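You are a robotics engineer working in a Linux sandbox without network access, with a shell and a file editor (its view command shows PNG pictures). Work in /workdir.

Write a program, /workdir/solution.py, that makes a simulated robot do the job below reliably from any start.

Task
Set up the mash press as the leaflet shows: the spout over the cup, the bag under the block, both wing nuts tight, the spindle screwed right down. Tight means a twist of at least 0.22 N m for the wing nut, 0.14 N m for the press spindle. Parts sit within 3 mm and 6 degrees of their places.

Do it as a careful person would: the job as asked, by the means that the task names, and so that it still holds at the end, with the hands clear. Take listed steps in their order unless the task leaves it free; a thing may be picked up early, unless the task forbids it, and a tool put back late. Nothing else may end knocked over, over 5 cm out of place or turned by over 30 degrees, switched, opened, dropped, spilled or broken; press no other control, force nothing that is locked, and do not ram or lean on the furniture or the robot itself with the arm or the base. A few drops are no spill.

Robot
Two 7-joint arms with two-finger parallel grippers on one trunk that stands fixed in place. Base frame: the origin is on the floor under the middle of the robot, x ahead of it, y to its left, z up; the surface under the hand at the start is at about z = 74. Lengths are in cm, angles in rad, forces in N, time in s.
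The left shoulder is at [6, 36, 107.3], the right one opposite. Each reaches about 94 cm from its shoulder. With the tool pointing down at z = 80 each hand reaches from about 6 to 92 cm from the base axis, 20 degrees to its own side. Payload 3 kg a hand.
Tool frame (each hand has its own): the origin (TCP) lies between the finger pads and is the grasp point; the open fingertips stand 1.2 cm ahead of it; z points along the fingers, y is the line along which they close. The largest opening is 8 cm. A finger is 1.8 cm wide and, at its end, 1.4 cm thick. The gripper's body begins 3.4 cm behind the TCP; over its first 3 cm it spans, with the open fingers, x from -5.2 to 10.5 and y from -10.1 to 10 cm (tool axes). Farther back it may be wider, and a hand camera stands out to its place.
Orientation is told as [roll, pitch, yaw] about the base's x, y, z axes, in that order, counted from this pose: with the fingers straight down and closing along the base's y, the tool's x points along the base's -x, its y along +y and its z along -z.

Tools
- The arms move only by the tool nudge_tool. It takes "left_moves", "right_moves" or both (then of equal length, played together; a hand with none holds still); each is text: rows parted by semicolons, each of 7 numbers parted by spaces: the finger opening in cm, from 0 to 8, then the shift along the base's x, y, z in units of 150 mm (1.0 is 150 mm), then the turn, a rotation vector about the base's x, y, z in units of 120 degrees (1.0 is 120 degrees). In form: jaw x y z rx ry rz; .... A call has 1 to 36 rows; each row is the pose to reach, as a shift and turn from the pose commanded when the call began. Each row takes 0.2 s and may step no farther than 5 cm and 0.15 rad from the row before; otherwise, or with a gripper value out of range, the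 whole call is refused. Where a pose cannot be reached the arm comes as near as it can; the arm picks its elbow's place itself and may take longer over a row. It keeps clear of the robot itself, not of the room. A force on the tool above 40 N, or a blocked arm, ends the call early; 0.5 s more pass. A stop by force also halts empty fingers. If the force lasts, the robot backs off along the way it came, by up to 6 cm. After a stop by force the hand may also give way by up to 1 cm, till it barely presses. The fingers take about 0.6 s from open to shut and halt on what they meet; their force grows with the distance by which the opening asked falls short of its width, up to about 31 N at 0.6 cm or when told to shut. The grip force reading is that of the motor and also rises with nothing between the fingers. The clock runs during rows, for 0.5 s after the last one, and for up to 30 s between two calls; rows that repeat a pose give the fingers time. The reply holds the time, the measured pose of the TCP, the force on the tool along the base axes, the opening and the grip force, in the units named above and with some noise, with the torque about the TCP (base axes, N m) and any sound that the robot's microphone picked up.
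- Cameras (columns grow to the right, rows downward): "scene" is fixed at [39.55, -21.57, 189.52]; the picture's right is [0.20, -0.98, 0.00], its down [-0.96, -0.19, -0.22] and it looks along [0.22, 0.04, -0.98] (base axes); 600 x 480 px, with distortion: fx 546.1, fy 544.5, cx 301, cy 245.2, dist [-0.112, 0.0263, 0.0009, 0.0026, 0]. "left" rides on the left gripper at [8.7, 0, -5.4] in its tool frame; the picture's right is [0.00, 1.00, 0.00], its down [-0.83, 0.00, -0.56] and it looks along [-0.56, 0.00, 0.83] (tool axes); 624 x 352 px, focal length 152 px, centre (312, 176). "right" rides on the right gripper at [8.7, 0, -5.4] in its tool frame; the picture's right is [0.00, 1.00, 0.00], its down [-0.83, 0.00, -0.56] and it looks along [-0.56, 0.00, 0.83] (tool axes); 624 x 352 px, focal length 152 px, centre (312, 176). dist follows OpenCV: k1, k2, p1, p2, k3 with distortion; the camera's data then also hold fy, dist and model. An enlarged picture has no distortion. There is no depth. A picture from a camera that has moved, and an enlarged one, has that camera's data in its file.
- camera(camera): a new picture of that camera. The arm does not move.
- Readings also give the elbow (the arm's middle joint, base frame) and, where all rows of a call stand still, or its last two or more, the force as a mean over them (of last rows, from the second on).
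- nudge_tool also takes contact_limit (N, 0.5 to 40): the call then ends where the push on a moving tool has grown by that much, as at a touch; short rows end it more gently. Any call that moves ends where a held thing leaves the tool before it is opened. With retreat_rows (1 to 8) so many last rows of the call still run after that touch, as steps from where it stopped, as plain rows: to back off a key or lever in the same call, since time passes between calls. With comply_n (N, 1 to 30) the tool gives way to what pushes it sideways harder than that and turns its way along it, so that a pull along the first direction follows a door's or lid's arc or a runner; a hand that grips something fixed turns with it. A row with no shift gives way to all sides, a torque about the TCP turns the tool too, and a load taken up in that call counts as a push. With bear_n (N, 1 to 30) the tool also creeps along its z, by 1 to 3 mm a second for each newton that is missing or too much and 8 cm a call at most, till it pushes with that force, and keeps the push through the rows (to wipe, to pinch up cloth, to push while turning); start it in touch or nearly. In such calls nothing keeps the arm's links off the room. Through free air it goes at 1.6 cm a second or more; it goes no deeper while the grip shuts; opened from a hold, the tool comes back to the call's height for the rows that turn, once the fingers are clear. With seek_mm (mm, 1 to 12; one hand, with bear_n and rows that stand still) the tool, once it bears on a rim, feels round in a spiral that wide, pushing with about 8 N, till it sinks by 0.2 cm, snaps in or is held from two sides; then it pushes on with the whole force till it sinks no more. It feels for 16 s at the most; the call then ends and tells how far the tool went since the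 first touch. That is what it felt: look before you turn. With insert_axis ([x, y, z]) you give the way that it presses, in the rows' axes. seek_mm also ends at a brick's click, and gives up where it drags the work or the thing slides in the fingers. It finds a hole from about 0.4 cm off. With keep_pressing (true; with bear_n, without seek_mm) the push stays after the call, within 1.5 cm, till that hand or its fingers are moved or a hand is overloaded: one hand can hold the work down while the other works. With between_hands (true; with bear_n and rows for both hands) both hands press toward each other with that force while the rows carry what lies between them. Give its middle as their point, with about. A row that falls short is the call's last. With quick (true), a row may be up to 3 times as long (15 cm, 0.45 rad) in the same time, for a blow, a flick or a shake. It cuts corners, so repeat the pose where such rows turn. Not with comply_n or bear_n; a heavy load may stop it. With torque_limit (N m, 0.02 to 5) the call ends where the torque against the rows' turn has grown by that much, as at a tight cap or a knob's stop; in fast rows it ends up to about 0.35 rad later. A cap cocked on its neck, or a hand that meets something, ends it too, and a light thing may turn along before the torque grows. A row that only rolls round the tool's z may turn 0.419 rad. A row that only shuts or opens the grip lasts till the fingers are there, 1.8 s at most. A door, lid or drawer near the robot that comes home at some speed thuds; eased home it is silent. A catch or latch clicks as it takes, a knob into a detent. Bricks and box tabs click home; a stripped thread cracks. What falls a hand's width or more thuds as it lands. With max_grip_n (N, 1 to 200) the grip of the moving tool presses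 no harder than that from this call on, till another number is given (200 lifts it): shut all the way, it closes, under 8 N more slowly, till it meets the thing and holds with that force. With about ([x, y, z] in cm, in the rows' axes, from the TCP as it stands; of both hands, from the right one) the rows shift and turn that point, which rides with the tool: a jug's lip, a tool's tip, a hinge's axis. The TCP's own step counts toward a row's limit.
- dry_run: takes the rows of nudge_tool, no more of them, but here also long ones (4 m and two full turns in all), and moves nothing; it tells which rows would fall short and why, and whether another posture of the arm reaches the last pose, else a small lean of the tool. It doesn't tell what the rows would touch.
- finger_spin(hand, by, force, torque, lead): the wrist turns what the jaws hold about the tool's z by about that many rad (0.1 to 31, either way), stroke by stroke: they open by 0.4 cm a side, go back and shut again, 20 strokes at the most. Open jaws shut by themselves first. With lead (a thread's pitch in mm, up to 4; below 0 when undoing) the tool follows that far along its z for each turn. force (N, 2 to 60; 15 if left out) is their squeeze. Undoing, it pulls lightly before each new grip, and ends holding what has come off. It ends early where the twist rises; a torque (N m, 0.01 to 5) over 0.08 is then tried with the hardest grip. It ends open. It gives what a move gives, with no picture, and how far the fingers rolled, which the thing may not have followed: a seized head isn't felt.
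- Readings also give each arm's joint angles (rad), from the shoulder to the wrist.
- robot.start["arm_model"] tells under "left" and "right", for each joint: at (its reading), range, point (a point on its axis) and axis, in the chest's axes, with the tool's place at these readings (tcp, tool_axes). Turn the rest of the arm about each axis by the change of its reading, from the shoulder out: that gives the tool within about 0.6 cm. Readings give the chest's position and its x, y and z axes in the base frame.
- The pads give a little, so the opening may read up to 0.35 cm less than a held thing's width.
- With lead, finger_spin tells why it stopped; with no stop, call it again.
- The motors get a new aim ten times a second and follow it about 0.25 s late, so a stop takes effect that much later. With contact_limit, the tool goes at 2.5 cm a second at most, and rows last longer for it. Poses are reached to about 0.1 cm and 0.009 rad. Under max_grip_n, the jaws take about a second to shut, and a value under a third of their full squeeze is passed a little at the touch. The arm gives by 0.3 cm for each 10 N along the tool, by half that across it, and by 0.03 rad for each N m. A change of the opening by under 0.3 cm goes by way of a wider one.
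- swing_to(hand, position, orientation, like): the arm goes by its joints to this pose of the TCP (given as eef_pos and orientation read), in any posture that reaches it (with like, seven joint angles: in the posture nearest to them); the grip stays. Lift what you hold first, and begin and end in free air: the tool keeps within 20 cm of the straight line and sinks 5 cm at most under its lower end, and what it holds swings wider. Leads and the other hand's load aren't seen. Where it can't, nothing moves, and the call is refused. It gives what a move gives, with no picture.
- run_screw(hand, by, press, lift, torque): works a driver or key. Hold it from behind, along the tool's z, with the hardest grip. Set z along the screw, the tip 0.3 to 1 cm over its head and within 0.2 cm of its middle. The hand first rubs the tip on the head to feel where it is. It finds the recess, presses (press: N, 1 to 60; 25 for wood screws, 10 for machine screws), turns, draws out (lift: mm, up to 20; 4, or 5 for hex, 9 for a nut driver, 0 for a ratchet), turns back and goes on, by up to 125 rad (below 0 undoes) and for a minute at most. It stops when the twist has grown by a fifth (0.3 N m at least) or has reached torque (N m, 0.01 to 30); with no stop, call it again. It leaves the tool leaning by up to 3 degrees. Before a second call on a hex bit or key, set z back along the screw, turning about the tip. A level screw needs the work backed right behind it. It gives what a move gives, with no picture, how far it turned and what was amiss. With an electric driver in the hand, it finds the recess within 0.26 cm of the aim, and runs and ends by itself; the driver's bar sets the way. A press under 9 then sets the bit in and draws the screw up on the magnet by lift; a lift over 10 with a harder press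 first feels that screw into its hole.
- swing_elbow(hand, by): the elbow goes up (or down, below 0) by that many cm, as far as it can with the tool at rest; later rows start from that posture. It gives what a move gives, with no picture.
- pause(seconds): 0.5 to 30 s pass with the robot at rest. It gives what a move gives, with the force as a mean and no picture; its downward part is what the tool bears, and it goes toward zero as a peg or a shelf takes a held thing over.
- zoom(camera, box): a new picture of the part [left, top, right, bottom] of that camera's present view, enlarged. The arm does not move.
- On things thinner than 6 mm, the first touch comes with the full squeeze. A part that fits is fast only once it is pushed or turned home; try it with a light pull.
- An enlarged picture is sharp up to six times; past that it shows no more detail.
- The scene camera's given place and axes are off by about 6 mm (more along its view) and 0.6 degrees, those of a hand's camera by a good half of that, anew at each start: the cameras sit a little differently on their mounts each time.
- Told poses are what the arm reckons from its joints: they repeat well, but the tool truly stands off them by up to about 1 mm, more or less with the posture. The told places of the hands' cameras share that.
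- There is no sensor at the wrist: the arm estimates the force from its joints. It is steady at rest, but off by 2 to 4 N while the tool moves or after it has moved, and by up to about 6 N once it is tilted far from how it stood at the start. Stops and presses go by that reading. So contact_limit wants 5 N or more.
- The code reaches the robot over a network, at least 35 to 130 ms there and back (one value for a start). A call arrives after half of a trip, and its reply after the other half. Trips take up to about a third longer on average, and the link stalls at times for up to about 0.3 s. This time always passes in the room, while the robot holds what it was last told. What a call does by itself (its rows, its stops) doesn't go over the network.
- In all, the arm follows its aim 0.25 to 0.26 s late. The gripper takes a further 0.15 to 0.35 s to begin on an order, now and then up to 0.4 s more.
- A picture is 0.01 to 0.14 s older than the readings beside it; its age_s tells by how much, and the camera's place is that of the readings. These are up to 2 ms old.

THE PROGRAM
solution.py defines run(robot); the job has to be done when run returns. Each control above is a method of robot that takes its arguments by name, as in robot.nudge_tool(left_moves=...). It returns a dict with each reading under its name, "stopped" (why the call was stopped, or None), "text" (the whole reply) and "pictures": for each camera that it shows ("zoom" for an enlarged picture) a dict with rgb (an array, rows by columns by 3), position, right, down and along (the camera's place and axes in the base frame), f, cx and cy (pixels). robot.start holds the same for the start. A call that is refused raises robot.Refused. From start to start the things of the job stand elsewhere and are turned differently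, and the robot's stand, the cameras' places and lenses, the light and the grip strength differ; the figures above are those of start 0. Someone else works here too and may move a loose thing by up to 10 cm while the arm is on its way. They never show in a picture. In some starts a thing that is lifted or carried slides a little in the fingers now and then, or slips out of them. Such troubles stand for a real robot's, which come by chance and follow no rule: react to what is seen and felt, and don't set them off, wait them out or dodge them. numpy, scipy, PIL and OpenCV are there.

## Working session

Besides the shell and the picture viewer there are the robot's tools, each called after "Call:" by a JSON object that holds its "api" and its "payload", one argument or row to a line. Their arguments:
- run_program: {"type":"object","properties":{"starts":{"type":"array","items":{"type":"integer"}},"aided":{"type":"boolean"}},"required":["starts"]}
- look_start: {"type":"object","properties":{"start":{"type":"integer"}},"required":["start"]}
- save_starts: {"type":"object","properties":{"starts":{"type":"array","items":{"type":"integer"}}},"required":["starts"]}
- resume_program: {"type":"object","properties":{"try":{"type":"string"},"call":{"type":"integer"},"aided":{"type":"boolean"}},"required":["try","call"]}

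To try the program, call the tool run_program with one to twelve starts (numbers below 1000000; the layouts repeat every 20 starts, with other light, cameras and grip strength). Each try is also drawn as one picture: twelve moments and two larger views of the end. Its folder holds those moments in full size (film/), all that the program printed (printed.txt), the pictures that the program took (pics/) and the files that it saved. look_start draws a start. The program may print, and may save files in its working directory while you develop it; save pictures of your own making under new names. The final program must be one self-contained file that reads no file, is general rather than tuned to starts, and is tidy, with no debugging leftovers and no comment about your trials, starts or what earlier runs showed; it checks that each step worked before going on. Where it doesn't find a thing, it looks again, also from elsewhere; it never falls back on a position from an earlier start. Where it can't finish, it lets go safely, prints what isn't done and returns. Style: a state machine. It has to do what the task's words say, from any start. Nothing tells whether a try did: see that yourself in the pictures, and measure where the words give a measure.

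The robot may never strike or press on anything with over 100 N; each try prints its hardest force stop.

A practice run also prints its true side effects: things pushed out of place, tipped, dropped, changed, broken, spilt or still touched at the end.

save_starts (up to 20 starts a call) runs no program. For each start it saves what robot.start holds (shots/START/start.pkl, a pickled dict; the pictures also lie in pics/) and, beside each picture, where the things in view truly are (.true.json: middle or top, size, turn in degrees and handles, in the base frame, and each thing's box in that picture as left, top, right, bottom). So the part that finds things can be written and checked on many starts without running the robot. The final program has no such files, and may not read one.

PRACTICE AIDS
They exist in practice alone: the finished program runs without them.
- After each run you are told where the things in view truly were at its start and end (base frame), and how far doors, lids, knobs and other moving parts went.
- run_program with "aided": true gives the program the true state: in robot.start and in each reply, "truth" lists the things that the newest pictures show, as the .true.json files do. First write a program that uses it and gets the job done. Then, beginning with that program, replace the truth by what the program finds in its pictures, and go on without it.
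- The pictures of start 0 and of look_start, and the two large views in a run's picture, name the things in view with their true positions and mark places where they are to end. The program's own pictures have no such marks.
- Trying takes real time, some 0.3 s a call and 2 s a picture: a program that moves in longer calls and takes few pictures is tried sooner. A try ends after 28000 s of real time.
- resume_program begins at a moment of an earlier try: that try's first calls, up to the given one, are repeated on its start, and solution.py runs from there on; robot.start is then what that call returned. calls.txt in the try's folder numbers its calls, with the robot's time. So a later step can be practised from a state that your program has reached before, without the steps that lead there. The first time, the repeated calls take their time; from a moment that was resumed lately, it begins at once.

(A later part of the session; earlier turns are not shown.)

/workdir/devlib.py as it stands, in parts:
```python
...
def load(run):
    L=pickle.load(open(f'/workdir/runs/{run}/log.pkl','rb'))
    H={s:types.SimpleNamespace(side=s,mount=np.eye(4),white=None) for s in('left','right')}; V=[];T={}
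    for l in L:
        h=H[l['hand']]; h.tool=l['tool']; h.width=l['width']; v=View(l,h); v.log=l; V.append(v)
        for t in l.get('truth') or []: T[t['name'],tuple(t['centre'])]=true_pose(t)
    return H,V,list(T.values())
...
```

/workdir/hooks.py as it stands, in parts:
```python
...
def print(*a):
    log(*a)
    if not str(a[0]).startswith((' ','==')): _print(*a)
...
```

```bash
cd /workdir; cat > finals2.py <<'E'
import sys,glob,pickle,numpy as np
np.set_printoptions(precision=1,suppress=True,sign='+')
for d in sorted(sum([glob.glob(f'/workdir/runs/{a}*') for a in sys.argv[1:]],[])):
    try: L=pickle.load(open(d+'/views.pkl','rb'))
    except Exception: continue
    H={}
    for l in L:
        for t in l['truth'] or []:
            h=H.setdefault(t['name'].split()[-1],[]); c=np.array(t['centre'])
            if not h or (h[-1]!=c).any(): h.append(c)
    if H['beam'][-1][2]<91: continue
    o=H['beam'][-1][:2]
    f=lambda n,lo,hi:' '.join(str(c[:2]-o+0.0) for c in H[n] if lo<c[2]<hi and np.hypot(*(c[:2]-o))<1.5)
    print(d.split('/')[-1],'barrel',f('barrel',82,82.4),'| bag held',f('bag',88,99),'in',f('bag',81.8,82.3),'| block',f('block',86.2,86.6))
E
python3 finals2.py 030 036 037 038; ls shots/0/pics 2>/dev/null | head; python3 -c "
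import json,glob
for t in json.load(open(glob.glob('/workdir/start0/pics/000_scene*.true.json')[0] if glob.glob('/workdir/start0/pics/000_scene*.true.json') else glob.glob('/workdir/shots/0/pics/*scene*.true.json')[0])): print(t)" | cut -c1-260
```

```text
030_start0 barrel [+0.1 +0.1] | bag held [+0.2 +0. ] in [+0.1 +0.1] | block [+0.  +0.1]
030_start1 barrel [+0.1 +0.1] [+0. +0.] | bag held [+0.1 +0.2] in [-0.2 +0.2] | block [-0.1 +0. ]
036_start14 barrel [+0. +0.] [+0.  -0.1] | bag held [-0.1 +0. ] in [+0.2 -0.1] | block [+0.  -0.2]
036_start4 barrel [+0.1 +0. ] | bag held [+0. +0.] in [+0. +0.] | block [+0.1 +0.2]
036_start6 barrel [+0. +0.] [+0.1 +0. ] [+0.1 -0.1] | bag held [+0.1 +0.1] in [+0.1 +0. ] [+0.1 -0.1] | block [+0.2 -0.1]
037_start10 barrel [+0.  +0.1] | bag held [+0.1 +0.2] in [+0.  +0.2] | block [+0.  +0.1]
037_start13 barrel [+0. +0.] | bag held [+0.1 +0. ] in [-0.1 -0.1] | block [+0. +0.]
037_start17 barrel [+0.  +0.1] | bag held [+0.1 +0.2] in [+0. +0.] | block [+0.1 +0.2]
037_start18 barrel [+0.  -0.1] | bag held [-0.1 +0. ] in [+0.1 +0.1] | block [+0. +0.]
037_start19 barrel [+0. +0.] | bag held [+0.1 +0. ] in [+0.  +0.1] [+0.1 +0.1] | block [+0.  +0.1]
037_start3 barrel [+0. +0.] | bag held [-0.1 +0. ] in [+0.1 +0.1] | block [-0.1 +0. ]
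037_start5 barrel [+0.1 +0. ] | bag held [+0.2 +0. ] in [+0.2 +0.1] | block [+0.2 +0.1]
037_start8 barrel [+0.1 +0.1] | bag held [+0.2 +0.2] in [+0.3 +0.2] | block [+0.1 +0. ]
038_start14 barrel [+0.  -0.1] | bag held [-0.1 +0. ] in [+0.1 +0. ] | block [+0.1 -0.1]
038_start17 barrel [+0.  +0.1] [+0.1 +0.1] | bag held [+0.1 +0.1] in [+0.1 +0.3] | block [+0.2 +0.1]
038_start18 barrel [+0. +0.] | bag held [+0. +0.] in [+0.1 +0.1] | block [+0.  +0.1]
038_start7 barrel [+0.1 +0. ] | bag held [+0.1 +0.1] in [+0.3 +0.3] | block [+0.  -0.1]
038_start8 barrel [+0.1 +0. ] | bag held [+0.1 +0.1] in [+0.2 +0.2] | block [+0.1 +0. ]
038_start9 barrel [+0.  +0.1] | bag held [+0.1 +0.1] in [+0.  +0.2] | block [+0.1 +0.1]
000_left.json
000_left.png
000_left.true.json
000_right.json
000_right.png
000_right.true.json
000_scene.json
000_scene.png
000_scene.true.json
time_s
things
```

```bash
cd /workdir; ls; wc -l src/*.py; cat src/00_head.py src/10_geometry.py src/20_shapes.py
```

```text
__pycache__
build.sh
calib_test.py
dev.json
dev.py
devlib.py
ed.py
expl.py
finals.py
finals2.py
geo.py
hooks.py
last.sh
lay.py
lib_now.py
m1.py
m2.py
m3.py
m4.py
m5.py
meas.py
mont.py
pics
runs
sec.sh
shots
showlog.py
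solution.py
src
src_v1
src_v2
start0
summ.py
t1.py
t_arm.py
t_cal.py
t_close.py
t_col.py
t_col2.py
t_det.py
t_dim.py
t_g.py
t_hunt.py
t_leaf.py
t_low.py
t_low2.py
t_map.py
t_mem.py
t_mill.py
t_moved.py
t_opt.py
t_path.py
t_plan.py
t_show.py
t_sp.py
t_tone.py
t_top.py
t_v.py
t_why.py
t_world.py
tmp
   22 src/00_head.py
  101 src/10_geometry.py
  173 src/20_shapes.py
  187 src/25_things.py
  408 src/30_view.py
  153 src/40_arm.py
   97 src/50_scene.py
  237 src/60_plan.py
  358 src/70_job.py
 1736 total
"""Sets up the mash press: cup, pan, barrel, bag, block, beam, two wing nuts, spindle.

The hand cameras find the parts by colour and outline. The right hand builds the press; a part
that it cannot take directly is first set down nearer by either hand. Lengths are in cm, angles
in rad, forces in N, torques in N m. Poses are 4 x 4 matrices in the base frame.
"""
from dataclasses import dataclass, field, replace
from enum import Enum
from functools import lru_cache
from itertools import product

import cv2
import numpy as np
from scipy import ndimage
from scipy.spatial import ConvexHull, cKDTree
from scipy.spatial.transform import Rotation

TABLE = 74.0
PI = np.pi
UP = np.array([0.0, 0.0, 1.0])


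# ------------------------------------------------------------------------------------ geometry

def pose(x=0.0, y=0.0, z=0.0, turn=(0.0, 0.0, 0.0)):
    """A pose from a place and a rotation vector."""
    matrix = np.eye(4)
    matrix[:3, :3] = cv2.Rodrigues(np.array(turn, float))[0]
    matrix[:3, 3] = x, y, z
    return matrix


def yawed(yaw, x=0.0, y=0.0, z=0.0):
    return pose(x, y, z, (0.0, 0.0, yaw))


def inverse(matrix):
    return np.linalg.inv(matrix)


def carry(matrix, points):
    return np.asarray(points) @ matrix[:3, :3].T + matrix[:3, 3]


def carry_each(matrices, points):
    return points @ matrices[:, :3, :3].transpose(0, 2, 1) + matrices[:, None, :3, 3]


def turned_about(point, turn):
    return pose(*point, turn) @ pose(*-np.asarray(point))


def unit(vectors):
    return vectors / (np.linalg.norm(vectors, axis=-1, keepdims=True) + 1e-9)


def cross(a, b):
    return np.array([a[1] * b[2] - a[2] * b[1], a[2] * b[0] - a[0] * b[2], a[0] * b[1] - a[1] * b[0]])


def wrap(angle, period=2 * PI):
    return (angle + period / 2) % period - period / 2


def yaw_of(matrix):
    return np.arctan2(matrix[1, 0], matrix[0, 0])


def tilt_of(matrix):
    return np.arccos(np.clip(matrix[2, 2], -1, 1))


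FINGERS_DOWN = np.diag([-1.0, 1.0, -1.0, 1.0])


def stance_at(x, y, z, yaw=0.0, pitch=0.0):
    """A stance is a tool pose as (x, y, z, yaw, lean about x, lean about y).

    Its yaw is not wrapped, as the wrist is not. A pitch leans it about the line of closing.
    """
    return np.array([x, y, z, yaw, -pitch * np.sin(yaw), pitch * np.cos(yaw)])


def tool_pose(stance):
    return pose(*stance[:3], (*stance[4:], 0.0)) @ yawed(stance[3]) @ FINGERS_DOWN


def stance_of(tool, near_yaw):
    """The stance of a tool pose, with the yaw that lies nearest to near_yaw."""
    turned = tool @ FINGERS_DOWN
    yaw = np.arctan2(turned[1, 0] - turned[0, 1], turned[0, 0] + turned[1, 1])
    lean = unit(np.array([-turned[1, 2], turned[0, 2]])) * tilt_of(turned)
    return np.array([*tool[:3, 3], near_yaw + wrap(yaw - near_yaw), *lean])


def lean_of(stance):
    return np.hypot(*stance[4:])


def between(stances, step, turn):
    """Stances along straight lines through the given ones, at most step and turn apart."""
    rows = []
    for start, goal in zip(stances, stances[1:]):
        change = goal - start
        count = max(np.linalg.norm(change[:3]) / step, (abs(change[3]) + lean_of(change)) / turn, 1)
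        rows += [start + change * share for share in spaced(0, 1, 1 / count)[1:]]
    return rows


def shifted(stance, x=0.0, y=0.0, z=0.0, yaw=0.0):
    return stance + (x, y, z, yaw, 0.0, 0.0)


def spaced(low, high, step):
    return np.linspace(low, high, max(2, int(np.ceil(abs(high - low) / step - 1e-6)) + 1))


def centred(low, high, step):
    """Middles of equal pieces of a stretch, none longer than step."""
    ends = spaced(low, high, step)
    return (ends[1:] + ends[:-1]) / 2


# -------------------------------------------------------------------------------------- shapes

SKIN = 0.004


class Prism:
    """A convex polygon, its corners counter-clockwise, drawn out along the z of its frame."""

    def __init__(self, corners, zs, colour=None, frame=np.eye(4)):
        corners = np.array(corners, float)
        middle = (corners.min(axis=0) + corners.max(axis=0)) / 2
        self.frame = frame @ pose(*middle, np.mean(zs))
        self.corners = corners - middle
        self.half = np.r_[self.corners.max(axis=0), np.ptp(zs) / 2]
        self.sides = np.roll(corners, -1, axis=0) - corners
        outward = unit(self.sides)[:, ::-1] * (1, -1)
        self.normals = np.vstack([np.c_[outward, np.zeros(len(corners))], UP, -UP])
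        self.offsets = np.r_[(outward * self.corners).sum(axis=1), self.half[2], self.half[2]]
        self.colour = colour

    def distance(self, points):
        return (self.normals @ points.T - self.offsets[:, None]).max(axis=0)

    def blocks(self, starts, ways):
        """Which of the stretches from starts to starts + ways pass through it."""
        rates = self.normals @ ways.T + 1e-9
        shares = (self.offsets[:, None] - SKIN - self.normals @ starts.T) / rates
        return (np.where(rates < 0, shares, 0).max(axis=0).clip(min=0)
                < np.where(rates > 0, shares, 1).min(axis=0).clip(max=1))

    def outline(self, eye, step):
        """Points on the edges, and the directions in which the edges run."""
        rise = 2 * self.half[2] * UP
        for corner, side in zip(self.corners, self.sides):
            low, side = np.r_[corner, -self.half[2]], np.r_[side, 0.0]
            for start, way in ((low, side), (low + rise, side), (low, rise)):
                shares = centred(0, 1, step / np.linalg.norm(way))
                yield start + shares[:, None] * way, np.tile(way, (len(shares), 1))

    def skin(self, step):
        xs, ys, zs = (centred(-half, half, step) for half in self.half)
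        ends = np.array(list(product(xs, ys, (-self.half[2], self.half[2]))))
        yield ends[self.distance(ends) < SKIN]
        for corner, side in zip(self.corners, self.sides):
            shares = centred(0, 1, step / np.linalg.norm(side))
            yield np.array([[*(corner + share * side), z] for share, z in product(shares, zs)])


def box(xs, ys, zs, colour=None):
    (x0, x1), (y0, y1) = xs, ys
    return Prism([(x0, y0), (x1, y0), (x1, y1), (x0, y1)], zs, colour)


class Tube:
    """A cylinder or cone along the z of its frame; hollow if it has a wall."""

    def __init__(self, radii, zs, colour=None, frame=np.eye(4), wall=None):
        self.frame = frame @ pose(z=np.mean(zs))
        self.radii = np.resize(radii, 2).astype(float)
        self.half = np.array([self.radii.max(), self.radii.max(), np.ptp(zs) / 2])
        self.slope = (self.radii[1] - self.radii[0]) / np.ptp(zs)
        self.colour, self.wall = colour, wall

    def radius(self, z):
        return np.interp(z, (-self.half[2], self.half[2]), self.radii)

    def distance(self, points):
        radial = np.hypot(points[:, 0], points[:, 1]) - self.radius(points[:, 2])
        if self.wall:
            radial = np.abs(radial + self.wall / 2) - self.wall / 2
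        return np.maximum(radial, np.abs(points[:, 2]) - self.half[2])

    def passage(self, starts, ways, inset):
        """Where the stretches enter and leave the endless cone, taken thinner by inset."""
        radius = self.radii.mean() - inset + self.slope * starts[:, 2]
        growth = self.slope * ways[:, 2]
        a = np.maximum(ways[:, 0] ** 2 + ways[:, 1] ** 2 - growth ** 2, 1e-6)
        b = starts[:, 0] * ways[:, 0] + starts[:, 1] * ways[:, 1] - radius * growth
        c = starts[:, 0] ** 2 + starts[:, 1] ** 2 - radius ** 2
        root = np.sqrt(np.maximum(b * b - a * c, 0))
        return (-b - root) / a, (-b + root) / a

    def blocks(self, starts, ways):
        rates = ways[:, 2] + 1e-9
        middle, spread = -starts[:, 2] / rates, (self.half[2] - SKIN) / np.abs(rates)
        enter, leave = self.passage(starts, ways, SKIN)
        first = np.maximum(middle - spread, enter).clip(min=0)
        last = np.minimum(middle + spread, leave).clip(max=1)
        if not self.wall:
            return first < last
        enter, leave = self.passage(starts, ways, self.wall - SKIN)
        return (first < last) & ((first < enter) | (last > leave))

    @staticmethod
    def circle(radius, z, step):
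        angles = centred(0, 2 * PI, min(step / radius, 0.7))
        cos, sin = np.cos(angles), np.sin(angles)
        return np.c_[radius * cos, radius * sin, z + 0 * cos], np.c_[-sin, cos, 0 * cos]

    def outline(self, eye, step):
        low, high = -self.half[2], self.half[2]
        for z, inset in product((low, high), {0, self.wall or 0}):
            yield self.circle(self.radius(z) - inset, z, step)
        cosine = (self.radii.mean() + self.slope * eye[2]) / np.hypot(*eye[:2])
        if abs(cosine) < 1:
            zs = centred(low, high, step)
            for angle in np.arctan2(eye[1], eye[0]) + np.arccos(cosine) * np.array([-1, 1]):
                out = np.array([np.cos(angle), np.sin(angle), 0.0])
                yield (self.radius(zs)[:, None] * out + zs[:, None] * UP,
                       np.tile(self.slope * out + UP, (len(zs), 1)))

    def skin(self, step):
        low, high = -self.half[2], self.half[2]
        for z, inset in product(centred(low, high, step), {0, self.wall or 0}):
            yield self.circle(self.radius(z) - inset, z, step)[0]
        for z in (low, high):
            for inset in centred(0, self.wall or self.radius(z), step):
                yield self.circle(self.radius(z) - inset, z, step)[0]


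def placed(pieces, place=np.eye(4)):
    """Solids: pieces with the frames that they have where their thing stands."""
    return [(piece, place @ piece.frame) for piece in pieces]


def distance(solids, points):
    """Signed distance of the points from the nearest solid; a little short off its corners."""
    flat = points.reshape(-1, 3)
    nearest = np.full(len(flat), 99.0)
    for piece, frame in solids:
        nearest = np.minimum(nearest, piece.distance((flat - frame[:3, 3]) @ frame[:3, :3]))
    return nearest.reshape(points.shape[:-1])


def near_line(solids, points, eye):
    """Those of the solids that may lie between the points and the eye."""
    middle = points.mean(axis=0)
    centres = np.array([frame[:3, 3] for _, frame in solids]) - eye
    sizes = np.linalg.norm([piece.half for piece, _ in solids], axis=1)
    shares = (centres @ (middle - eye) / np.sum((middle - eye) ** 2)).clip(0, 1)
    gaps = np.linalg.norm(centres - shares[:, None] * (middle - eye), axis=1) - sizes
    return [solids[k] for k in np.flatnonzero(gaps < np.linalg.norm(points - middle, axis=1).max())]


def hidden(solids, points, eye):
    """Which points the solids hide from the eye."""
    blocked = np.zeros(len(points), bool)
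    if len(points) and solids:
        for piece, frame in near_line(solids, points, eye):
            starts = (points - frame[:3, 3]) @ frame[:3, :3]
            blocked |= piece.blocks(starts, (eye - points) @ frame[:3, :3])
    return blocked


def outline(solids, eye, step):
    """Points on the edges and contours of the solids, and the directions in which these run."""
    points, ways = [], []
    for piece, frame in solids:
        for run, along in piece.outline((eye - frame[:3, 3]) @ frame[:3, :3], step):
            points.append(carry(frame, run))
            ways.append(unit(along) @ frame[:3, :3].T)
    return np.concatenate(points), np.concatenate(ways)


def skin(pieces, step):
    """Points on a thing's surface, with the colour of each."""
    runs = [(carry(piece.frame, run), piece.colour) for piece in pieces for run in piece.skin(step)]
    points = np.concatenate([run for run, _ in runs])
    colours = np.concatenate([[colour] * len(run) for run, colour in runs])
    outer = distance(placed(pieces), points) > -SKIN
    return points[outer], colours[outer]
```

```bash
cd /workdir; cat src/25_things.py src/30_view.py
```

```text
# -------------------------------------------------------------------------------------- things
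# Each thing has its origin at the middle of its foot and stands as it does in the finished
# press, whose cup lies towards -x and whose posts stand along y.

BED = 4.5
SHOULDER = 16.0
STUD_TIP = 19.55
POST = 7.8
RING = -10.0

PRESS = [
    box((-6.4, 6.4), (-10.0, 10.0), (0.6, BED), "walnut"),
    box((-6.4, 6.4), (-12.1, 12.1), (0.0, 0.6), "walnut"),
    box((-13.5, -6.4), (-3.9, 3.9), (0.0, 0.6), "walnut"),
    Tube(2.7, (0.6, 1.1), None, pose(RING), wall=0.45),
    *[Tube(0.35, (BED, 5.2), None, pose(x, y)) for x, y in product((-4.2, 4.2), repeat=2)],
    *[Tube(0.8, (BED, SHOULDER), None, pose(y=y)) for y in (-POST, POST)],
    *[Tube(0.4, (SHOULDER, STUD_TIP), None, pose(y=y)) for y in (-POST, POST)],
]
CUP = [Tube((2.1, 2.4), (0.0, 3.6), "blue", wall=0.2), Tube(2.0, (0.0, 0.25), "blue")]
PAN = [
    Tube(5.5, (0.0, 1.75), "white", wall=0.36),
    Tube(5.55, (1.75, 2.0), "navy", wall=0.46),
    Tube(5.2, (0.0, 0.3), "white"),
    Tube(2.89, (0.3, 1.0), "white"),
    Tube(0.55, (5.4, 8.9), "white", pose(z=0.83, turn=(0, -PI / 2, 0))),
]
BARREL = [Tube(3.5, (0.0, 6.6), "steel", wall=0.3)]
BAG = [Tube((2.35, 2.85), (0.0, 0.9), "cream"), Tube(2.85, (0.9, 3.9), "cream"),
       Tube((2.85, 2.55), (3.9, 5.1), "cream")]
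BLOCK = [Tube(3.1, (0.0, 2.2), "pine"), Tube(1.4, (2.2, 3.6), "brass")]
BEAM = [
    box((-1.8, 1.8), (-9.8, 9.8), (0.0, 2.0), "pine"),
    Tube(1.5, (2.0, 2.8), "brass", wall=0.8),
    *[Tube(0.45, (2.0, 2.01), None, pose(y=y)) for y in (-POST, POST)],
]
WING = [(0.75, 0.2), (1.35, 0.45), (2.1, 1.7), (1.95, 2.35), (1.35, 2.35), (0.75, 1.2)]
NUT = [
    Tube(0.95, (0.0, 1.2), "brass", wall=0.5),
    *[Prism(WING, (-0.18, 0.18), "brass", yawed(yaw) @ pose(turn=(PI / 2, 0, 0))) for yaw in (0, PI)],
]
SPINDLE = [Tube(0.5, (0.1, 3.2), "steel"), Tube(0.58, (3.2, 8.42), "steel"),
           Tube(2.37, (8.42, 9.98), "red")]

LEAFLET = [Prism([(0.0, 0.0), (15.2, 0.0), (15.2, 26.4)], (-21.0, 21.0), "paper",
                 pose(turn=(PI / 2, 0, 0)))]
HOLDER = [box((-3.5, 3.5), (-3.5, 3.5), (0.0, 3.6), "pine")]
STONES = [[Tube(5.2, (0.0, 2.6), colour, wall=2.2), Tube(1.1, (0.0, 5.0))]
          for colour in ("chalk", "clay")]


def gripper(opening):
    """The hand in its tool frame: two fingers of three pieces each, then its body and camera."""
    finger = (0.0, 1.4, (-0.5, 1.2)), (0.2, 2.1, (-1.6, -0.5)), (0.8, 2.6, (-3.4, -1.6))
    return [
        *[box((-0.9, 0.9), sorted(side * (opening / 2 + y) for y in (inner, outer)), zs)
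          for side, (inner, outer, zs) in product((-1, 1), finger)],
        box((-2.2, 2.2), (-10.2, 10.2), (-6.0, -3.4)),
        box((-3.2, 3.2), (-10.2, 10.2), (-10.4, -6.0)),
        box((-5.2, -2.9), (-1.6, 1.6), (-8.2, -3.8)),
        box((3.2, 9.0), (-1.3, 1.3), (-10.4, -7.0)),
        box((7.0, 10.9), (-1.3, 1.3), (-8.1, -4.5)),
    ]


@dataclass(eq=False)
class Hold:
    """A way to grip a thing: the pads close along the x of this frame, at its origin."""
    frame: np.ndarray
    width: float
    opening: float
    force: float = 200.0
    seats: bool = True          # whether the thing can go to its seat in this hold
    skews: tuple = (0.0,)       # turns of the fingers that the thing follows as they shut
    back: float = 0.0           # how far the pads stay short of the origin
    floor: float = 0.0          # the height above the table that the fingertips stay over
    risk: float = 0.0

    def __post_init__(self):
        self.gripper = gripper(self.opening)


def all_round(height, *figures, **options):
    return [Hold(yawed(yaw, z=height), *figures, **options) for yaw in np.arange(12) * PI / 12]


# How far a thing may shift along and turn about x, y and z while its outline is fitted.
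FIXED = (0.0, 0.0, 0.0, 0.0, 0.0, 0.0)
SLIDING = (3.0, 3.0, 0.0, 0.0, 0.0, 0.0)
ON_TABLE = (3.0, 3.0, 0.0, 0.0, 0.0, 1.0)
LOOSE = (1.0, 1.0, 1.0, 0.3, 0.3, 0.3)


@dataclass
class Accent:
    """A thin line on a thing that tells apart poses in which its body looks much the same."""
    points: np.ndarray
    tone: int                   # the one in which it exceeds what is beside it
    width: float
    alike: np.ndarray


SPOUT = Accent(np.outer(spaced(6.0, 8.6, 0.2), (-1, 0, 0)) + 0.9 * UP, 2, 0.3,
               np.array([yawed(yaw) for yaw in centred(-PI, PI, 0.015)]))
STRING = Accent(Tube.circle(2.85, 3.9, 0.5)[0], 0, 0.15, np.array([
    turned_about(2.55 * UP, tilt * np.array([np.cos(way), np.sin(way), 0.0]))
    for tilt in centred(0, PI, 0.07) for way in centred(0, 2 * PI, 0.07 / np.sin(tilt))]))


@dataclass
class Kind:
    """A kind of thing: its shape, what it is found by and how it is held."""
    pieces: list
    mark: object                # a piece whose colour stands out
    period: float = 0.0         # the turn about its z within which it is looked for; 0 if round
    holds: list = ()
    tints: tuple = ()           # all the colours by which it differs from the table
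    accent: Accent = None
    rest: np.ndarray = field(default_factory=pose)      # how it lies on the table

    def __post_init__(self):
        self.size = max(2 * piece.half.max() for piece in self.pieces)
        self.skin, self.colours = skin(self.pieces, min(self.size / 9, 1.2))
        self.cloud = np.concatenate([skin(self.pieces, 0.6)[0],
                                     outline(placed(self.pieces), np.full(3, 99.0), 0.4)[0]])
        self.marked = [self.mark, *(piece for piece in self.pieces if piece.colour == self.mark.colour)]
        step = max(self.size / 14, 0.25)
        runs = map(spaced, self.skin.min(axis=0) - 1, self.skin.max(axis=0) + 1, [step] * 3)
        around = np.array(list(product(*runs)))
        gaps = distance(placed(self.marked), around)
        self.halo = around[(gaps > 0.35) & (gaps < 0.35 + step)]
        self.halo_and_skin = np.vstack([self.halo, self.skin])

    def period_at(self, place):
        return self.period if abs(place[2, 2]) > 0.995 else 2 * PI

    def yaws(self, place):
        """The turns about the vertical to try for a thing that is tilted like this place."""
        period = self.period_at(place)
        return centred(-period / 2, period / 2, min(0.2, 1.2 / self.size)) if period else [0.0]

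    def tipped(self, place):
        """By how much it is tilted from the way in which it rests."""
        return tilt_of(place) - tilt_of(self.rest)

    def rests(self, place):
        return abs(self.tipped(place)) < 0.13 and abs(place[2, 3] - TABLE - self.rest[2, 3]) < 0.45

    def righted(self, place, share=1.0):
        """The pose tilted back towards the way in which it rests, and set on the table."""
        place = pose(turn=unit(cross(place[:3, 2], UP)) * share * self.tipped(place)) @ place
        return place


KINDS = {
    "press": Kind(PRESS, box((-6.4, 6.4), (-10.0, 10.0), (BED - 0.6, BED), "walnut"), 2 * PI),
    "leaflet": Kind(LEAFLET, box((0.0, 0.9), (-21.0, 21.0), (0.0, 0.6), "paper"), 0.4),
    "new stone": Kind(STONES[0], STONES[0][0]),
    "old stone": Kind(STONES[1], STONES[1][0]),
    "holder": Kind(HOLDER, HOLDER[0], PI / 2),
    "cup": Kind(CUP, Tube(2.2, (2.0, 3.6), "blue"), 0, all_round(2.7, 4.64, 6.4, 12), ("blue",)),
    "pan": Kind(PAN, PAN[1], 2 * PI, [
        Hold(yawed(yaw) @ pose(-5.32, z=1.8), 0.38, 1.5, risk=0.15 * abs(yaw))
        for yaw in spaced(-PI, PI, PI / 9)[1:] if abs(yaw) > 0.1], ("bright", "cream", "navy"), SPOUT),
    "barrel": Kind(BARREL, Tube(3.0, (6.0, 6.6), "dark"), 0, all_round(5.6, 7.0, 8.0), ("dim", "dark")),
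    "bag": Kind(BAG, Tube(2.7, (4.0, 5.2), "cream"), 0, all_round(4.4, 5.6, 7.6, 6), ("cream",), STRING),
    "block": Kind(BLOCK, Tube(3.1, (1.6, 2.2), "pine"), 0,
                  all_round(3.65, 2.73, 4.5, floor=2.2) + all_round(1.9, 6.15, 7.6, seats=False), ("pine", "brass")),
    "beam": Kind(BEAM, BEAM[0], PI, [
        Hold(pose(z=1.6), 3.57, 5.4),
        *[Hold(pose(y=y, z=1.6), 3.57, 5.4, seats=False) for y in (-3.5, 3.5)]], ("pine", "brass")),
    "nut": Kind(NUT, Tube(0.95, (0.6, 1.4), "brass"), PI, [
        Hold(yawed(PI / 2, z=1.5), 1.8, 3.8),
        *[Hold(yawed(PI / 2 + yaw, z=1.5), 1.8, 4.4, seats=False) for yaw in (-0.4, 0.4)],
        Hold(pose(z=2.0), 4.15, 5.8, seats=False, skews=(0.0, -0.15, 0.15))], ("brass",)),
    "spindle": Kind(SPINDLE, SPINDLE[2], 0, [
        Hold(pose(z=9.2), 4.55, 6.8),
        *[Hold(yawed(spin, z=9.2), 4.55, 6.4, seats=False, skews=(0.0, -0.2, 0.2), risk=0.3)
          for spin in (-0.3, 0.3)],
        *[Hold(yawed(spin, z=z), 1.25, 3.2, seats=False, skews=(0.0, -0.3, 0.3, -0.55, 0.55))
          for z, spin in product((2.2, 4.2, 6.2), (0.0, -0.3, 0.3))],
        *[Hold(pose(z=9.2, turn=(0, PI / 2, 0)), 1.56, 3.8, seats=False, skews=(0.0, -0.3, 0.3),
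               back=back, risk=0.4) for back in (2.0, 2.4)]],
        ("red",), rest=pose(z=0.63, turn=(np.radians(80), 0, 0))),
}


# -------------------------------------------------------------------------------------- vision

# Redness, yellowness and lightness against the table's grey: usual values and their spread.
COLOURS = {
    "blue": ((-0.65, -0.40, -0.5), (0.30, 0.16, 0.9)),
    "navy": ((-0.05, -0.22, -0.2), (0.07, 0.09, 0.6)),
    "red": ((0.90, 0.03, -0.5), (0.28, 0.12, 0.9)),
    "brass": ((0.26, 0.90, -0.3), (0.12, 0.30, 0.9)),
    "pine": ((0.20, 0.33, -0.1), (0.06, 0.09, 0.7)),
    "walnut": ((0.30, 0.17, -0.5), (0.10, 0.08, 0.6)),
    "cream": ((0.05, 0.14, 0.1), (0.04, 0.045, 0.45)),
    "white": ((0.01, 0.02, 0.35), (0.05, 0.06, 0.35)),
    "steel": ((0.00, -0.01, -0.5), (0.05, 0.06, 0.6)),
    "dark": ((0.00, -0.01, -1.3), (0.07, 0.07, 0.45)),
    "dim": ((0.00, 0.00, -0.75), (0.05, 0.06, 0.35)),
    "bright": ((0.02, 0.04, 0.45), (0.05, 0.08, 0.13)),
    "paper": ((0.01, 0.005, 0.42), (0.04, 0.04, 0.14)),
    "chalk": ((0.04, 0.075, 0.38), (0.035, 0.04, 0.17)),
    "clay": ((0.20, 0.18, -0.1), (0.05, 0.05, 0.5)),
}


def sample(image, pixels):
    """Values of an image between its pixels; 0 outside."""
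    flat = pixels.reshape(-1, 2).astype(np.float32).clip(-1e4, 1e4)
    padded = np.resize(flat, (len(flat) // 1024 + 1, 1024, 2))
    values = cv2.remap(image, padded, None, cv2.INTER_LINEAR).reshape(-1, *image.shape[2:])
    return values[:len(flat)].reshape(*pixels.shape[:-1], *image.shape[2:])


class View:
    """One picture of a hand camera."""

    def __init__(self, picture, hand):
        self.hand, self.tool = hand, hand.tool
        self.fingers = placed(gripper(hand.width)[:7], self.tool)
        self.rgb = picture["rgb"]
        self.focal = picture["f"]
        self.centre = np.array([picture["cx"], picture["cy"]]) - 0.5
        axes = np.array([picture[name] for name in ("right", "down", "along")]).T
        self.told = pose(*picture["position"], Rotation.from_matrix(axes).as_rotvec())

    @property
    def camera(self):
        return self.told @ self.hand.mount

    def project(self, points, camera=None):
        camera = self.camera if camera is None else camera
        local = (points - camera[:3, 3]) @ camera[:3, :3]
        return self.centre + self.focal * local[..., :2] / np.maximum(local[..., 2:], 0.01)

    def scale(self, point):
        """Pixels for each cm at that point."""
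        return self.focal / max((point - self.camera[:3, 3]) @ self.camera[:3, 2], 1.0)

    def frames(self, points):
        pixels = self.project(points)
        return np.all((pixels > 3) & (pixels < np.array(self.rgb.shape[1::-1]) - 4), axis=-1)

    def sees(self, points, screens=()):
        inside = self.frames(points)
        inside[inside] = ~hidden([*screens, *self.fingers], points[inside], self.camera[:3, 3])
        return inside

    @lru_cache(12)
    def tones(self):
        logs = np.log(cv2.GaussianBlur(np.float32(self.rgb), (0, 0), 0.8) / self.hand.white + 0.05)
        tones = logs @ np.array([[1, 0, 1 / 3], [-1, 1, 1 / 3], [0, -1, 1 / 3]])
        return np.float16(np.minimum(tones, (9.0, 9.0, 0.45)))

    @lru_cache(24)
    def likeness(self, colour):
        """How well each pixel fits the colour, from 0 to 1."""
        usual, spread = np.float32(COLOURS[colour])
        misfit = (((self.tones() - usual) / spread) ** 2).sum(axis=-1)
        return np.exp(-(misfit / 4) ** 2)

    @lru_cache(12)
    def tinted(self, colours):
        """How well each pixel fits any of the colours, with thin gaps closed."""
        best = np.max([self.likeness(colour) for colour in colours], axis=0)
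        return cv2.morphologyEx(best, cv2.MORPH_CLOSE, np.ones((5, 5)))

    @lru_cache(20)
    def edges(self, blur):
        """The direction and the strength of the change at each pixel."""
        rgb = np.float32(self.rgb)
        level = cv2.GaussianBlur(rgb.mean(axis=2), (0, 0), 5 * blur) + 25
        slopes = np.gradient(cv2.GaussianBlur(rgb, (0, 0), blur * 0.9), axis=(0, 1))
        dy, dx = np.array(slopes) * (blur / level)[..., None]
        return np.dstack([(dx * dx - dy * dy).mean(2), (2 * dx * dy).mean(2)])

    def contrast(self, pixels, normals, blur):
        """How strongly the picture changes across, and not along, lines with these normals."""
        tensor = sample(self.edges(round(blur * 2) / 2), pixels)
        x, y = normals[..., 0], normals[..., 1]
        return np.sqrt(np.maximum(tensor[..., 0] * (x * x - y * y) + tensor[..., 1] * 2 * x * y, 0))


def sureness(contrast):
    return contrast ** 2 / (contrast ** 2 + 0.025 ** 2)


class Trace:
    """The outline that a thing would have in a view, and the edges found near it."""

    def __init__(self, view, kind, place, screens):
        self.view = view
        solids = placed(kind.pieces, place)
        self.scale = view.scale((place @ kind.mark.frame)[:3, 3])
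        self.blur = max(1.0, 0.035 * self.scale)
        points, ways = outline(solids, view.camera[:3, 3], kind.size / 28)
        seen = view.sees(points, [*solids, *screens])
        points, ways = points[seen], ways[seen]
        self.points = carry(inverse(place), points)
        self.pixels = view.project(points)
        self.normals = unit(view.project(points + 0.01 * ways) - self.pixels)[:, ::-1] * (1, -1)

    def agreement(self, shifts=np.zeros((1, 2)), blur=1.0):
        """The share of the outline that lies on edges, for each shift of it in the picture."""
        pixels = self.pixels + shifts[:, None]
        return sureness(self.view.contrast(pixels, self.normals, blur * self.blur)).mean(axis=1)

    def slide(self, slack):
        """Shifts the whole outline by up to slack cm to where it fits best."""
        for blur in (2.0, 1.0):
            run = spaced(-slack * self.scale, slack * self.scale, blur * self.blur)
            shifts = np.array(list(product(run, run)))
            self.pixels = self.pixels + shifts[np.argmax(self.agreement(shifts, blur))]
            slack = 2.5 * self.blur / self.scale

    def snap(self, reach):
        """Moves each point to the clearest edge within reach cm across the outline."""
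        reach = max(reach * self.scale, 1.8 * self.blur)
        run = spaced(-reach, reach, self.blur / 2)
        pixels = self.pixels[:, None] + run[:, None] * self.normals[:, None]
        profile = self.view.contrast(pixels, self.normals[:, None], self.blur)
        before, middle, after = profile[:, :-2], profile[:, 1:-1], profile[:, 2:]
        merit = np.where((middle >= before) & (middle > after), middle, 0)
        best = np.argmax(merit * np.exp(-(run[1:-1] / reach) ** 2), axis=1)[:, None]
        before, middle, after, merit = (np.take_along_axis(values, best, 1)[:, 0]
                                        for values in (before, middle, after, merit))
        between = (after - before) / np.maximum(4 * middle - 2 * before - 2 * after, 1e-9)
        across = run[1:-1][best[:, 0]] + between.clip(-0.5, 0.5) * (run[1] - run[0])
        self.pixels = self.pixels + across[:, None] * self.normals
        self.weights = sureness(merit)

    def misfit(self, place, mount):
        pixels = self.view.project(carry(place, self.points), self.view.told @ mount)
        return ((pixels - self.pixels) * self.normals).sum(axis=1) / self.blur


def traces(views, kind, place, screens):
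    found = [Trace(view, kind, place, screens) for view in views]
    return [trace for trace in found if len(trace.points) >= 12]


def refine(views, kind, start, screens=(), slack=0.5, play=ON_TABLE, frame=None, mount_of=None):
    """Fits a thing's outline to the pictures and returns its pose.

    play tells how far it may shift along and turn about the axes of frame. With mount_of, the
    seat of that hand's camera is fitted along with it.
    """
    frame = pose(*start[:3, 3]) if frame is None else frame
    spread = np.r_[play, np.array([0.4, 0.4, 0.4, 0.008, 0.008, 0.008]) * bool(mount_of)]
    free = np.flatnonzero(spread)
    prior, values = 1 / spread[free] ** 2, np.zeros(12)
    if mount_of:
        values[6:] = *mount_of.mount[:3, 3], *cv2.Rodrigues(mount_of.mount[:3, :3])[0][:, 0]
    held = inverse(frame) @ start

    def place_at(values):
        return frame @ pose(*values[:3], values[3:6]) @ held

    def misfits(values):
        place, mount = place_at(values), pose(*values[6:9], values[9:])
        return np.concatenate([
            trace.misfit(place, mount if trace.view.hand is mount_of else trace.view.hand.mount)
            for trace in found])

    for reach in (0.3, 0.2, 0.1, 0.1):
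        found = traces(views, kind, place_at(values), screens)
        if not found:
            break
        for trace in found:
            if slack:
                trace.slide(slack)
            trace.snap(reach)
        slack = 0
        trust = np.concatenate([trace.weights * 60 / (len(trace.points) + 40) for trace in found])
        misfit = rest = misfits(values)
        slopes = np.array([(misfits(values + 1e-5 * np.eye(12)[k]) - misfit) / 1e-5 for k in free])
        for softness in (3.0, 1.5, 0.7):
            weighted = slopes * trust / (1 + (rest / (softness + 3 * np.median(abs(rest)))) ** 2)
            change = np.linalg.solve(weighted @ slopes.T + np.diag(prior),
                                     weighted @ misfit + prior * values[free])
            rest = misfit - change @ slopes
        values[free] -= change
        if mount_of:
            mount_of.mount = pose(*values[6:9], values[9:])
    return place_at(values)


def colour_match(views, kind, place, screens=()):
    """The share of a thing's visible surface that has its colours, each colour counting alike."""
    points = carry(place, kind.skin)
    solids = [*placed(kind.pieces, place), *screens]
    shares = {colour: [] for colour in kind.colours if colour}
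    for view in views:
        seen, pixels = view.sees(points, solids), view.project(points)
        for colour, values in shares.items():
            values.extend(sample(view.likeness(colour), pixels[seen & (kind.colours == colour)]))
    return np.mean([np.mean(values) for values in shares.values() if values] or [0.0])


def spill(views, kind, place, screens):
    """How much of a thing's marking colour shows just outside its outline."""
    points, values = carry(place, kind.halo), [0.0]
    for view in views:
        eye = view.camera[:3, 3]
        beside = ~hidden(placed(kind.marked, place), eye + 4 * (points - eye), eye)
        pixels = view.project(points[beside & view.sees(points, screens)])
        values.extend(sample(view.likeness(kind.mark.colour), pixels))
    return np.mean(values)


def edge_match(views, kind, place, screens, slack=0.0):
    """The share of a thing's outline that lies on edges, if it may be off by slack cm."""
    shares, counts = [0.0], [1]
    for trace in traces(views, kind, place, screens):
        run = np.unique(np.linspace(-slack, slack, 5)) * trace.scale
        shares.append(trace.agreement(np.array(list(product(run, run)))).max())
        counts.append(len(trace.points))
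    return np.average(shares, weights=counts)


def belief(views, kind, place, screens=()):
    """How well a thing at this place explains the pictures, from 0 to 1."""
    scene = views, kind, place, screens
    return np.sqrt(edge_match(*scene) * colour_match(*scene)) * (1 - spill(*scene))


def likeliest(views, kind, places, screens, slack):
    """The one of these rough places that suits the pictures best."""
    return max(places, key=lambda place: edge_match(views, kind, place, screens, slack)
               * (colour_match(views, kind, place, screens) + 0.3))


def by_accent(views, kind, place, screens):
    """Of the poses that look like this one, that in which the thing's accent shows best."""
    accent = kind.accent
    points, total = carry_each(place @ accent.alike, accent.points), 0.0
    for view in views:
        tone, width = np.float32(view.tones()[..., accent.tone]), accent.width * view.scale(place[:3, 3])
        ridges = cv2.GaussianBlur(tone, (0, 0), width) - cv2.GaussianBlur(tone, (0, 0), 3 * width)
        total += np.tanh(sample(ridges, view.project(points)) / 0.08) * view.sees(points, screens)
    return place @ accent.alike[np.argmax(np.sum(total, axis=1))] if views else place


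CELL = 0.4
GRID = np.stack(np.meshgrid(np.arange(28, 102, CELL), np.arange(-104, 44, CELL), indexing="ij"), -1)


def from_above(views, colour, height, screens=()):
    """For each view: how the colour lies in the plane at that height; NaN where it is unseen."""
    points = np.dstack([GRID, np.full(GRID.shape[:2], TABLE + height)]).reshape(-1, 3)
    maps = []
    for view in views:
        values = sample(view.likeness(colour), view.project(points))
        maps.append(np.where(view.sees(points), values, np.nan).reshape(GRID.shape[:2]))
    taken = distance(screens, points).reshape(GRID.shape[:2]) < 0.3
    return np.where(taken, np.nan, maps)


def guesses(views, kind, screens):
    """Lists of poses, one for each spot where the kind's mark shows on the table."""
    x, y, height = (kind.rest @ kind.mark.frame)[:3, 3]
    maps = from_above(views, kind.mark.colour, height, screens)
    shown = (np.nansum(maps, axis=0) + 0.03) / (np.isfinite(maps).sum(axis=0) + 0.3)
    count = int(np.linalg.norm(kind.mark.half) / CELL) + 5
    run = np.arange(-count, count + 1) * CELL
    patch = np.stack(np.meshgrid(run, run, [height], indexing="ij"), -1)[:, :, 0]
    places, merits = [yawed(yaw) @ pose(-x, -y) @ kind.rest for yaw in kind.yaws(kind.rest)], []
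    for place in places:
        gap = distance(placed([kind.mark], place), patch)
        inside, around = gap < 0.1, (gap < 1.7) & (distance(placed(kind.marked, place), patch) > 0.7)
        kernel = inside / inside.sum() - 0.7 * around / around.sum()
        merits.append(cv2.filter2D(shown, -1, kernel, borderType=cv2.BORDER_CONSTANT))
    merits = np.array(merits)
    best = merits.max(axis=0)
    peaks = (best == ndimage.maximum_filter(best, 9)) & (best > max(0.08, 0.3 * best.max()))
    lists = []
    for i, j in sorted(np.argwhere(peaks), key=lambda cell: -best[tuple(cell)]):
        taken = [solid for earlier in lists for solid in placed([kind.mark], earlier[0])]
        if len(lists) < 8 and distance(taken, np.r_[GRID[i, j], TABLE + height]) > 1.5:
            lists.append([pose(*GRID[i, j], TABLE) @ places[k] for k in np.argsort(-merits[:, i, j])
                          if merits[k, i, j] > 0.8 * best[i, j]])
    return lists


def nearest_views(views, spot, screens, count):
    return sorted((view for view in views if view.sees(spot[None], screens)[0]),
                  key=lambda view: -view.scale(spot))[:count]


def search(views, kind, screens=()):
    """Where such a thing may rest on the table, as (belief, pose) pairs."""
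    for places in guesses(views, kind, screens):
        near = nearest_views(views, (places[0] @ kind.mark.frame)[:3, 3], screens, 4)
        if colour_match(near, kind, places[0], screens) < 0.15:
            continue
        for slack in (0.45, 0.0):
            place = likeliest(near[:3], kind, places, (), slack)
            place = refine(near, kind, place, screens, slack * (1 + 0.1 * kind.size))
            shift = pose(*(place @ kind.mark.frame)[:2, 3] - (places[0] @ kind.mark.frame)[:2, 3])
            places = [place] + [shift @ other for other in places]
        if kind.accent:
            turned = by_accent(near, kind, place, screens)
            if kind.tipped(turned) > 0.5:
                continue
            place = refine(near, kind, turned, screens, 0.0) if kind.period else place
        yield belief(near, kind, place, screens), place


def filling(views, kind, points, screens):
    """How surely the points are filled with the kind's tints, by those views that can tell."""
    values = np.array([sample(view.tinted(kind.tints), view.project(points)) for view in views])
    framed = np.array([view.frames(points) for view in views])
    likely = (values > 0.3).sum(axis=0) >= np.maximum(0.4 * framed.sum(axis=0), 2)
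    points, values = points[likely], values[:, likely]
    twins = [solid for solid in screens if solid[0].colour in (*kind.tints, *kind.colours, "paper")
             and solid[0].colour]
    for view, row in zip(views, values):
        eye = view.camera[:3, 3]
        row[~view.sees(points, screens) | hidden(twins, eye + 4 * (points - eye), eye)] = 2.0
    lowest_three = np.sort(np.vstack([values, np.full(len(points), 2.0)]), axis=0)[:3]
    filled = np.zeros(len(likely), np.float32)
    filled[likely] = np.where(lowest_three > 1, 0.2, lowest_three).mean(axis=0) ** 2
    return filled


def lumps(views, kind, screens):
    """The middles of the largest lumps of the kind's tints that no known thing explains."""
    layers = [np.dstack([GRID[::2, ::2], np.full(GRID[::2, ::2].shape[:2], z)])
              for z in TABLE + np.arange(0.8, 22, 2 * CELL)]
    filled = np.array([filling(views, kind, layer.reshape(-1, 3), screens) for layer in layers])
    filled = filled.reshape(-1, *layers[0].shape[:2])
    labels, count = ndimage.label(filled > max(0.25, 0.45 * filled.max()), np.ones((3, 3, 3)))
    masses = ndimage.sum(filled ** 2, labels, range(1, count + 1))
    return [np.average(np.array(layers)[labels == k + 1], axis=0, weights=filled[labels == k + 1])
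            for k in np.argsort(-masses)[:3]]


def climbs(views, kind, middle, screens):
    """Poses near the middle in which the thing fills out a lump, found by climbing from all round."""
    body = kind.skin if "red" not in kind.tints else kind.skin[kind.colours == "red"]
    centre, faces = body.mean(axis=0), ConvexHull(body).equations
    shell = body + 0.8 * faces[np.argmax(body @ faces[:, :3].T + faces[:, 3], axis=1), :3]
    shell = shell[(shell @ faces[:, :3].T + faces[:, 3]).max(axis=1) > 0.5]
    run = np.arange(-3 - 0.7 * kind.size, 3 + 0.7 * kind.size, CELL)
    cube = middle + np.stack(np.meshgrid(run, run, run, indexing="ij"), -1).reshape(-1, 3)
    taken = (distance(screens, cube) < -0.2) | (cube[:, 2] < TABLE - 0.2)
    filled = np.zeros(len(cube))
    filled[~taken] = filling(views, kind, cube[~taken], screens)
    filled, taken = (np.float32(values).reshape(3 * [len(run)]) for values in (filled, taken))

    def mean_at(volume, places, points):
        cells = (carry_each(places, points[::len(points) // 120 + 1]) - middle - run[0]) / CELL
        return ndimage.map_coordinates(volume, cells.transpose(2, 0, 1), order=1).mean(axis=1)

    chance = np.random.default_rng(0)
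    places, merits = np.array(400 * [pose(*middle - centre)]), np.full(400, -9.0)
    for stride in [9.0, *np.geomspace(1.0, 0.1, 50)]:
        moves = np.array(400 * [np.eye(4)])
        moves[:, :3, :3] = Rotation.from_rotvec(chance.normal(0, 0.3 * stride, (400, 3))).as_matrix()
        moves[:, :3, 3] = chance.normal(0, 0.6 * min(stride, 1.0), (400, 3))
        tried = places @ pose(*centre) @ moves @ pose(*-centre)
        gains = (mean_at(filled, tried, body) - 0.7 * mean_at(filled, tried, shell)
                 - 2 * mean_at(taken, tried, kind.skin))
        places[gains > merits], merits = tried[gains > merits], np.maximum(gains, merits)
    distinct = []
    for place in places[np.argsort(-merits)]:
        points = carry(place, kind.skin)
        if len(distinct) < 10 and all(distance(placed(kind.pieces, other), points).max() > 0.5
                                      for other in distinct):
            distinct.append(place)
    return distinct


def hunt(views, kind, screens=()):
    """Where such a thing may lie in any way, also on other things, as (belief, pose) pairs."""
    for middle in lumps(views, kind, screens):
        near = nearest_views(views, middle, (), 5)
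        for place in climbs(near, kind, middle, screens) if len(near) > 1 else ():
            for slack in (0.5, 0.0):
                place = by_accent(near, kind, place, screens) if kind.accent else place
                place = refine(near, kind, place, screens, slack, LOOSE,
                               pose(*carry(place, kind.skin).mean(axis=0)))
            yield belief(near, kind, place, screens), place


def table_grey(views):
    """The colour in which a hand's camera shows the table."""
    points = np.array(list(product(range(40, 82), range(-50, 20), [TABLE])))
    return np.median(np.concatenate(
        [sample(view.rgb, view.project(points[view.sees(points)])) for view in views]), axis=0)
```

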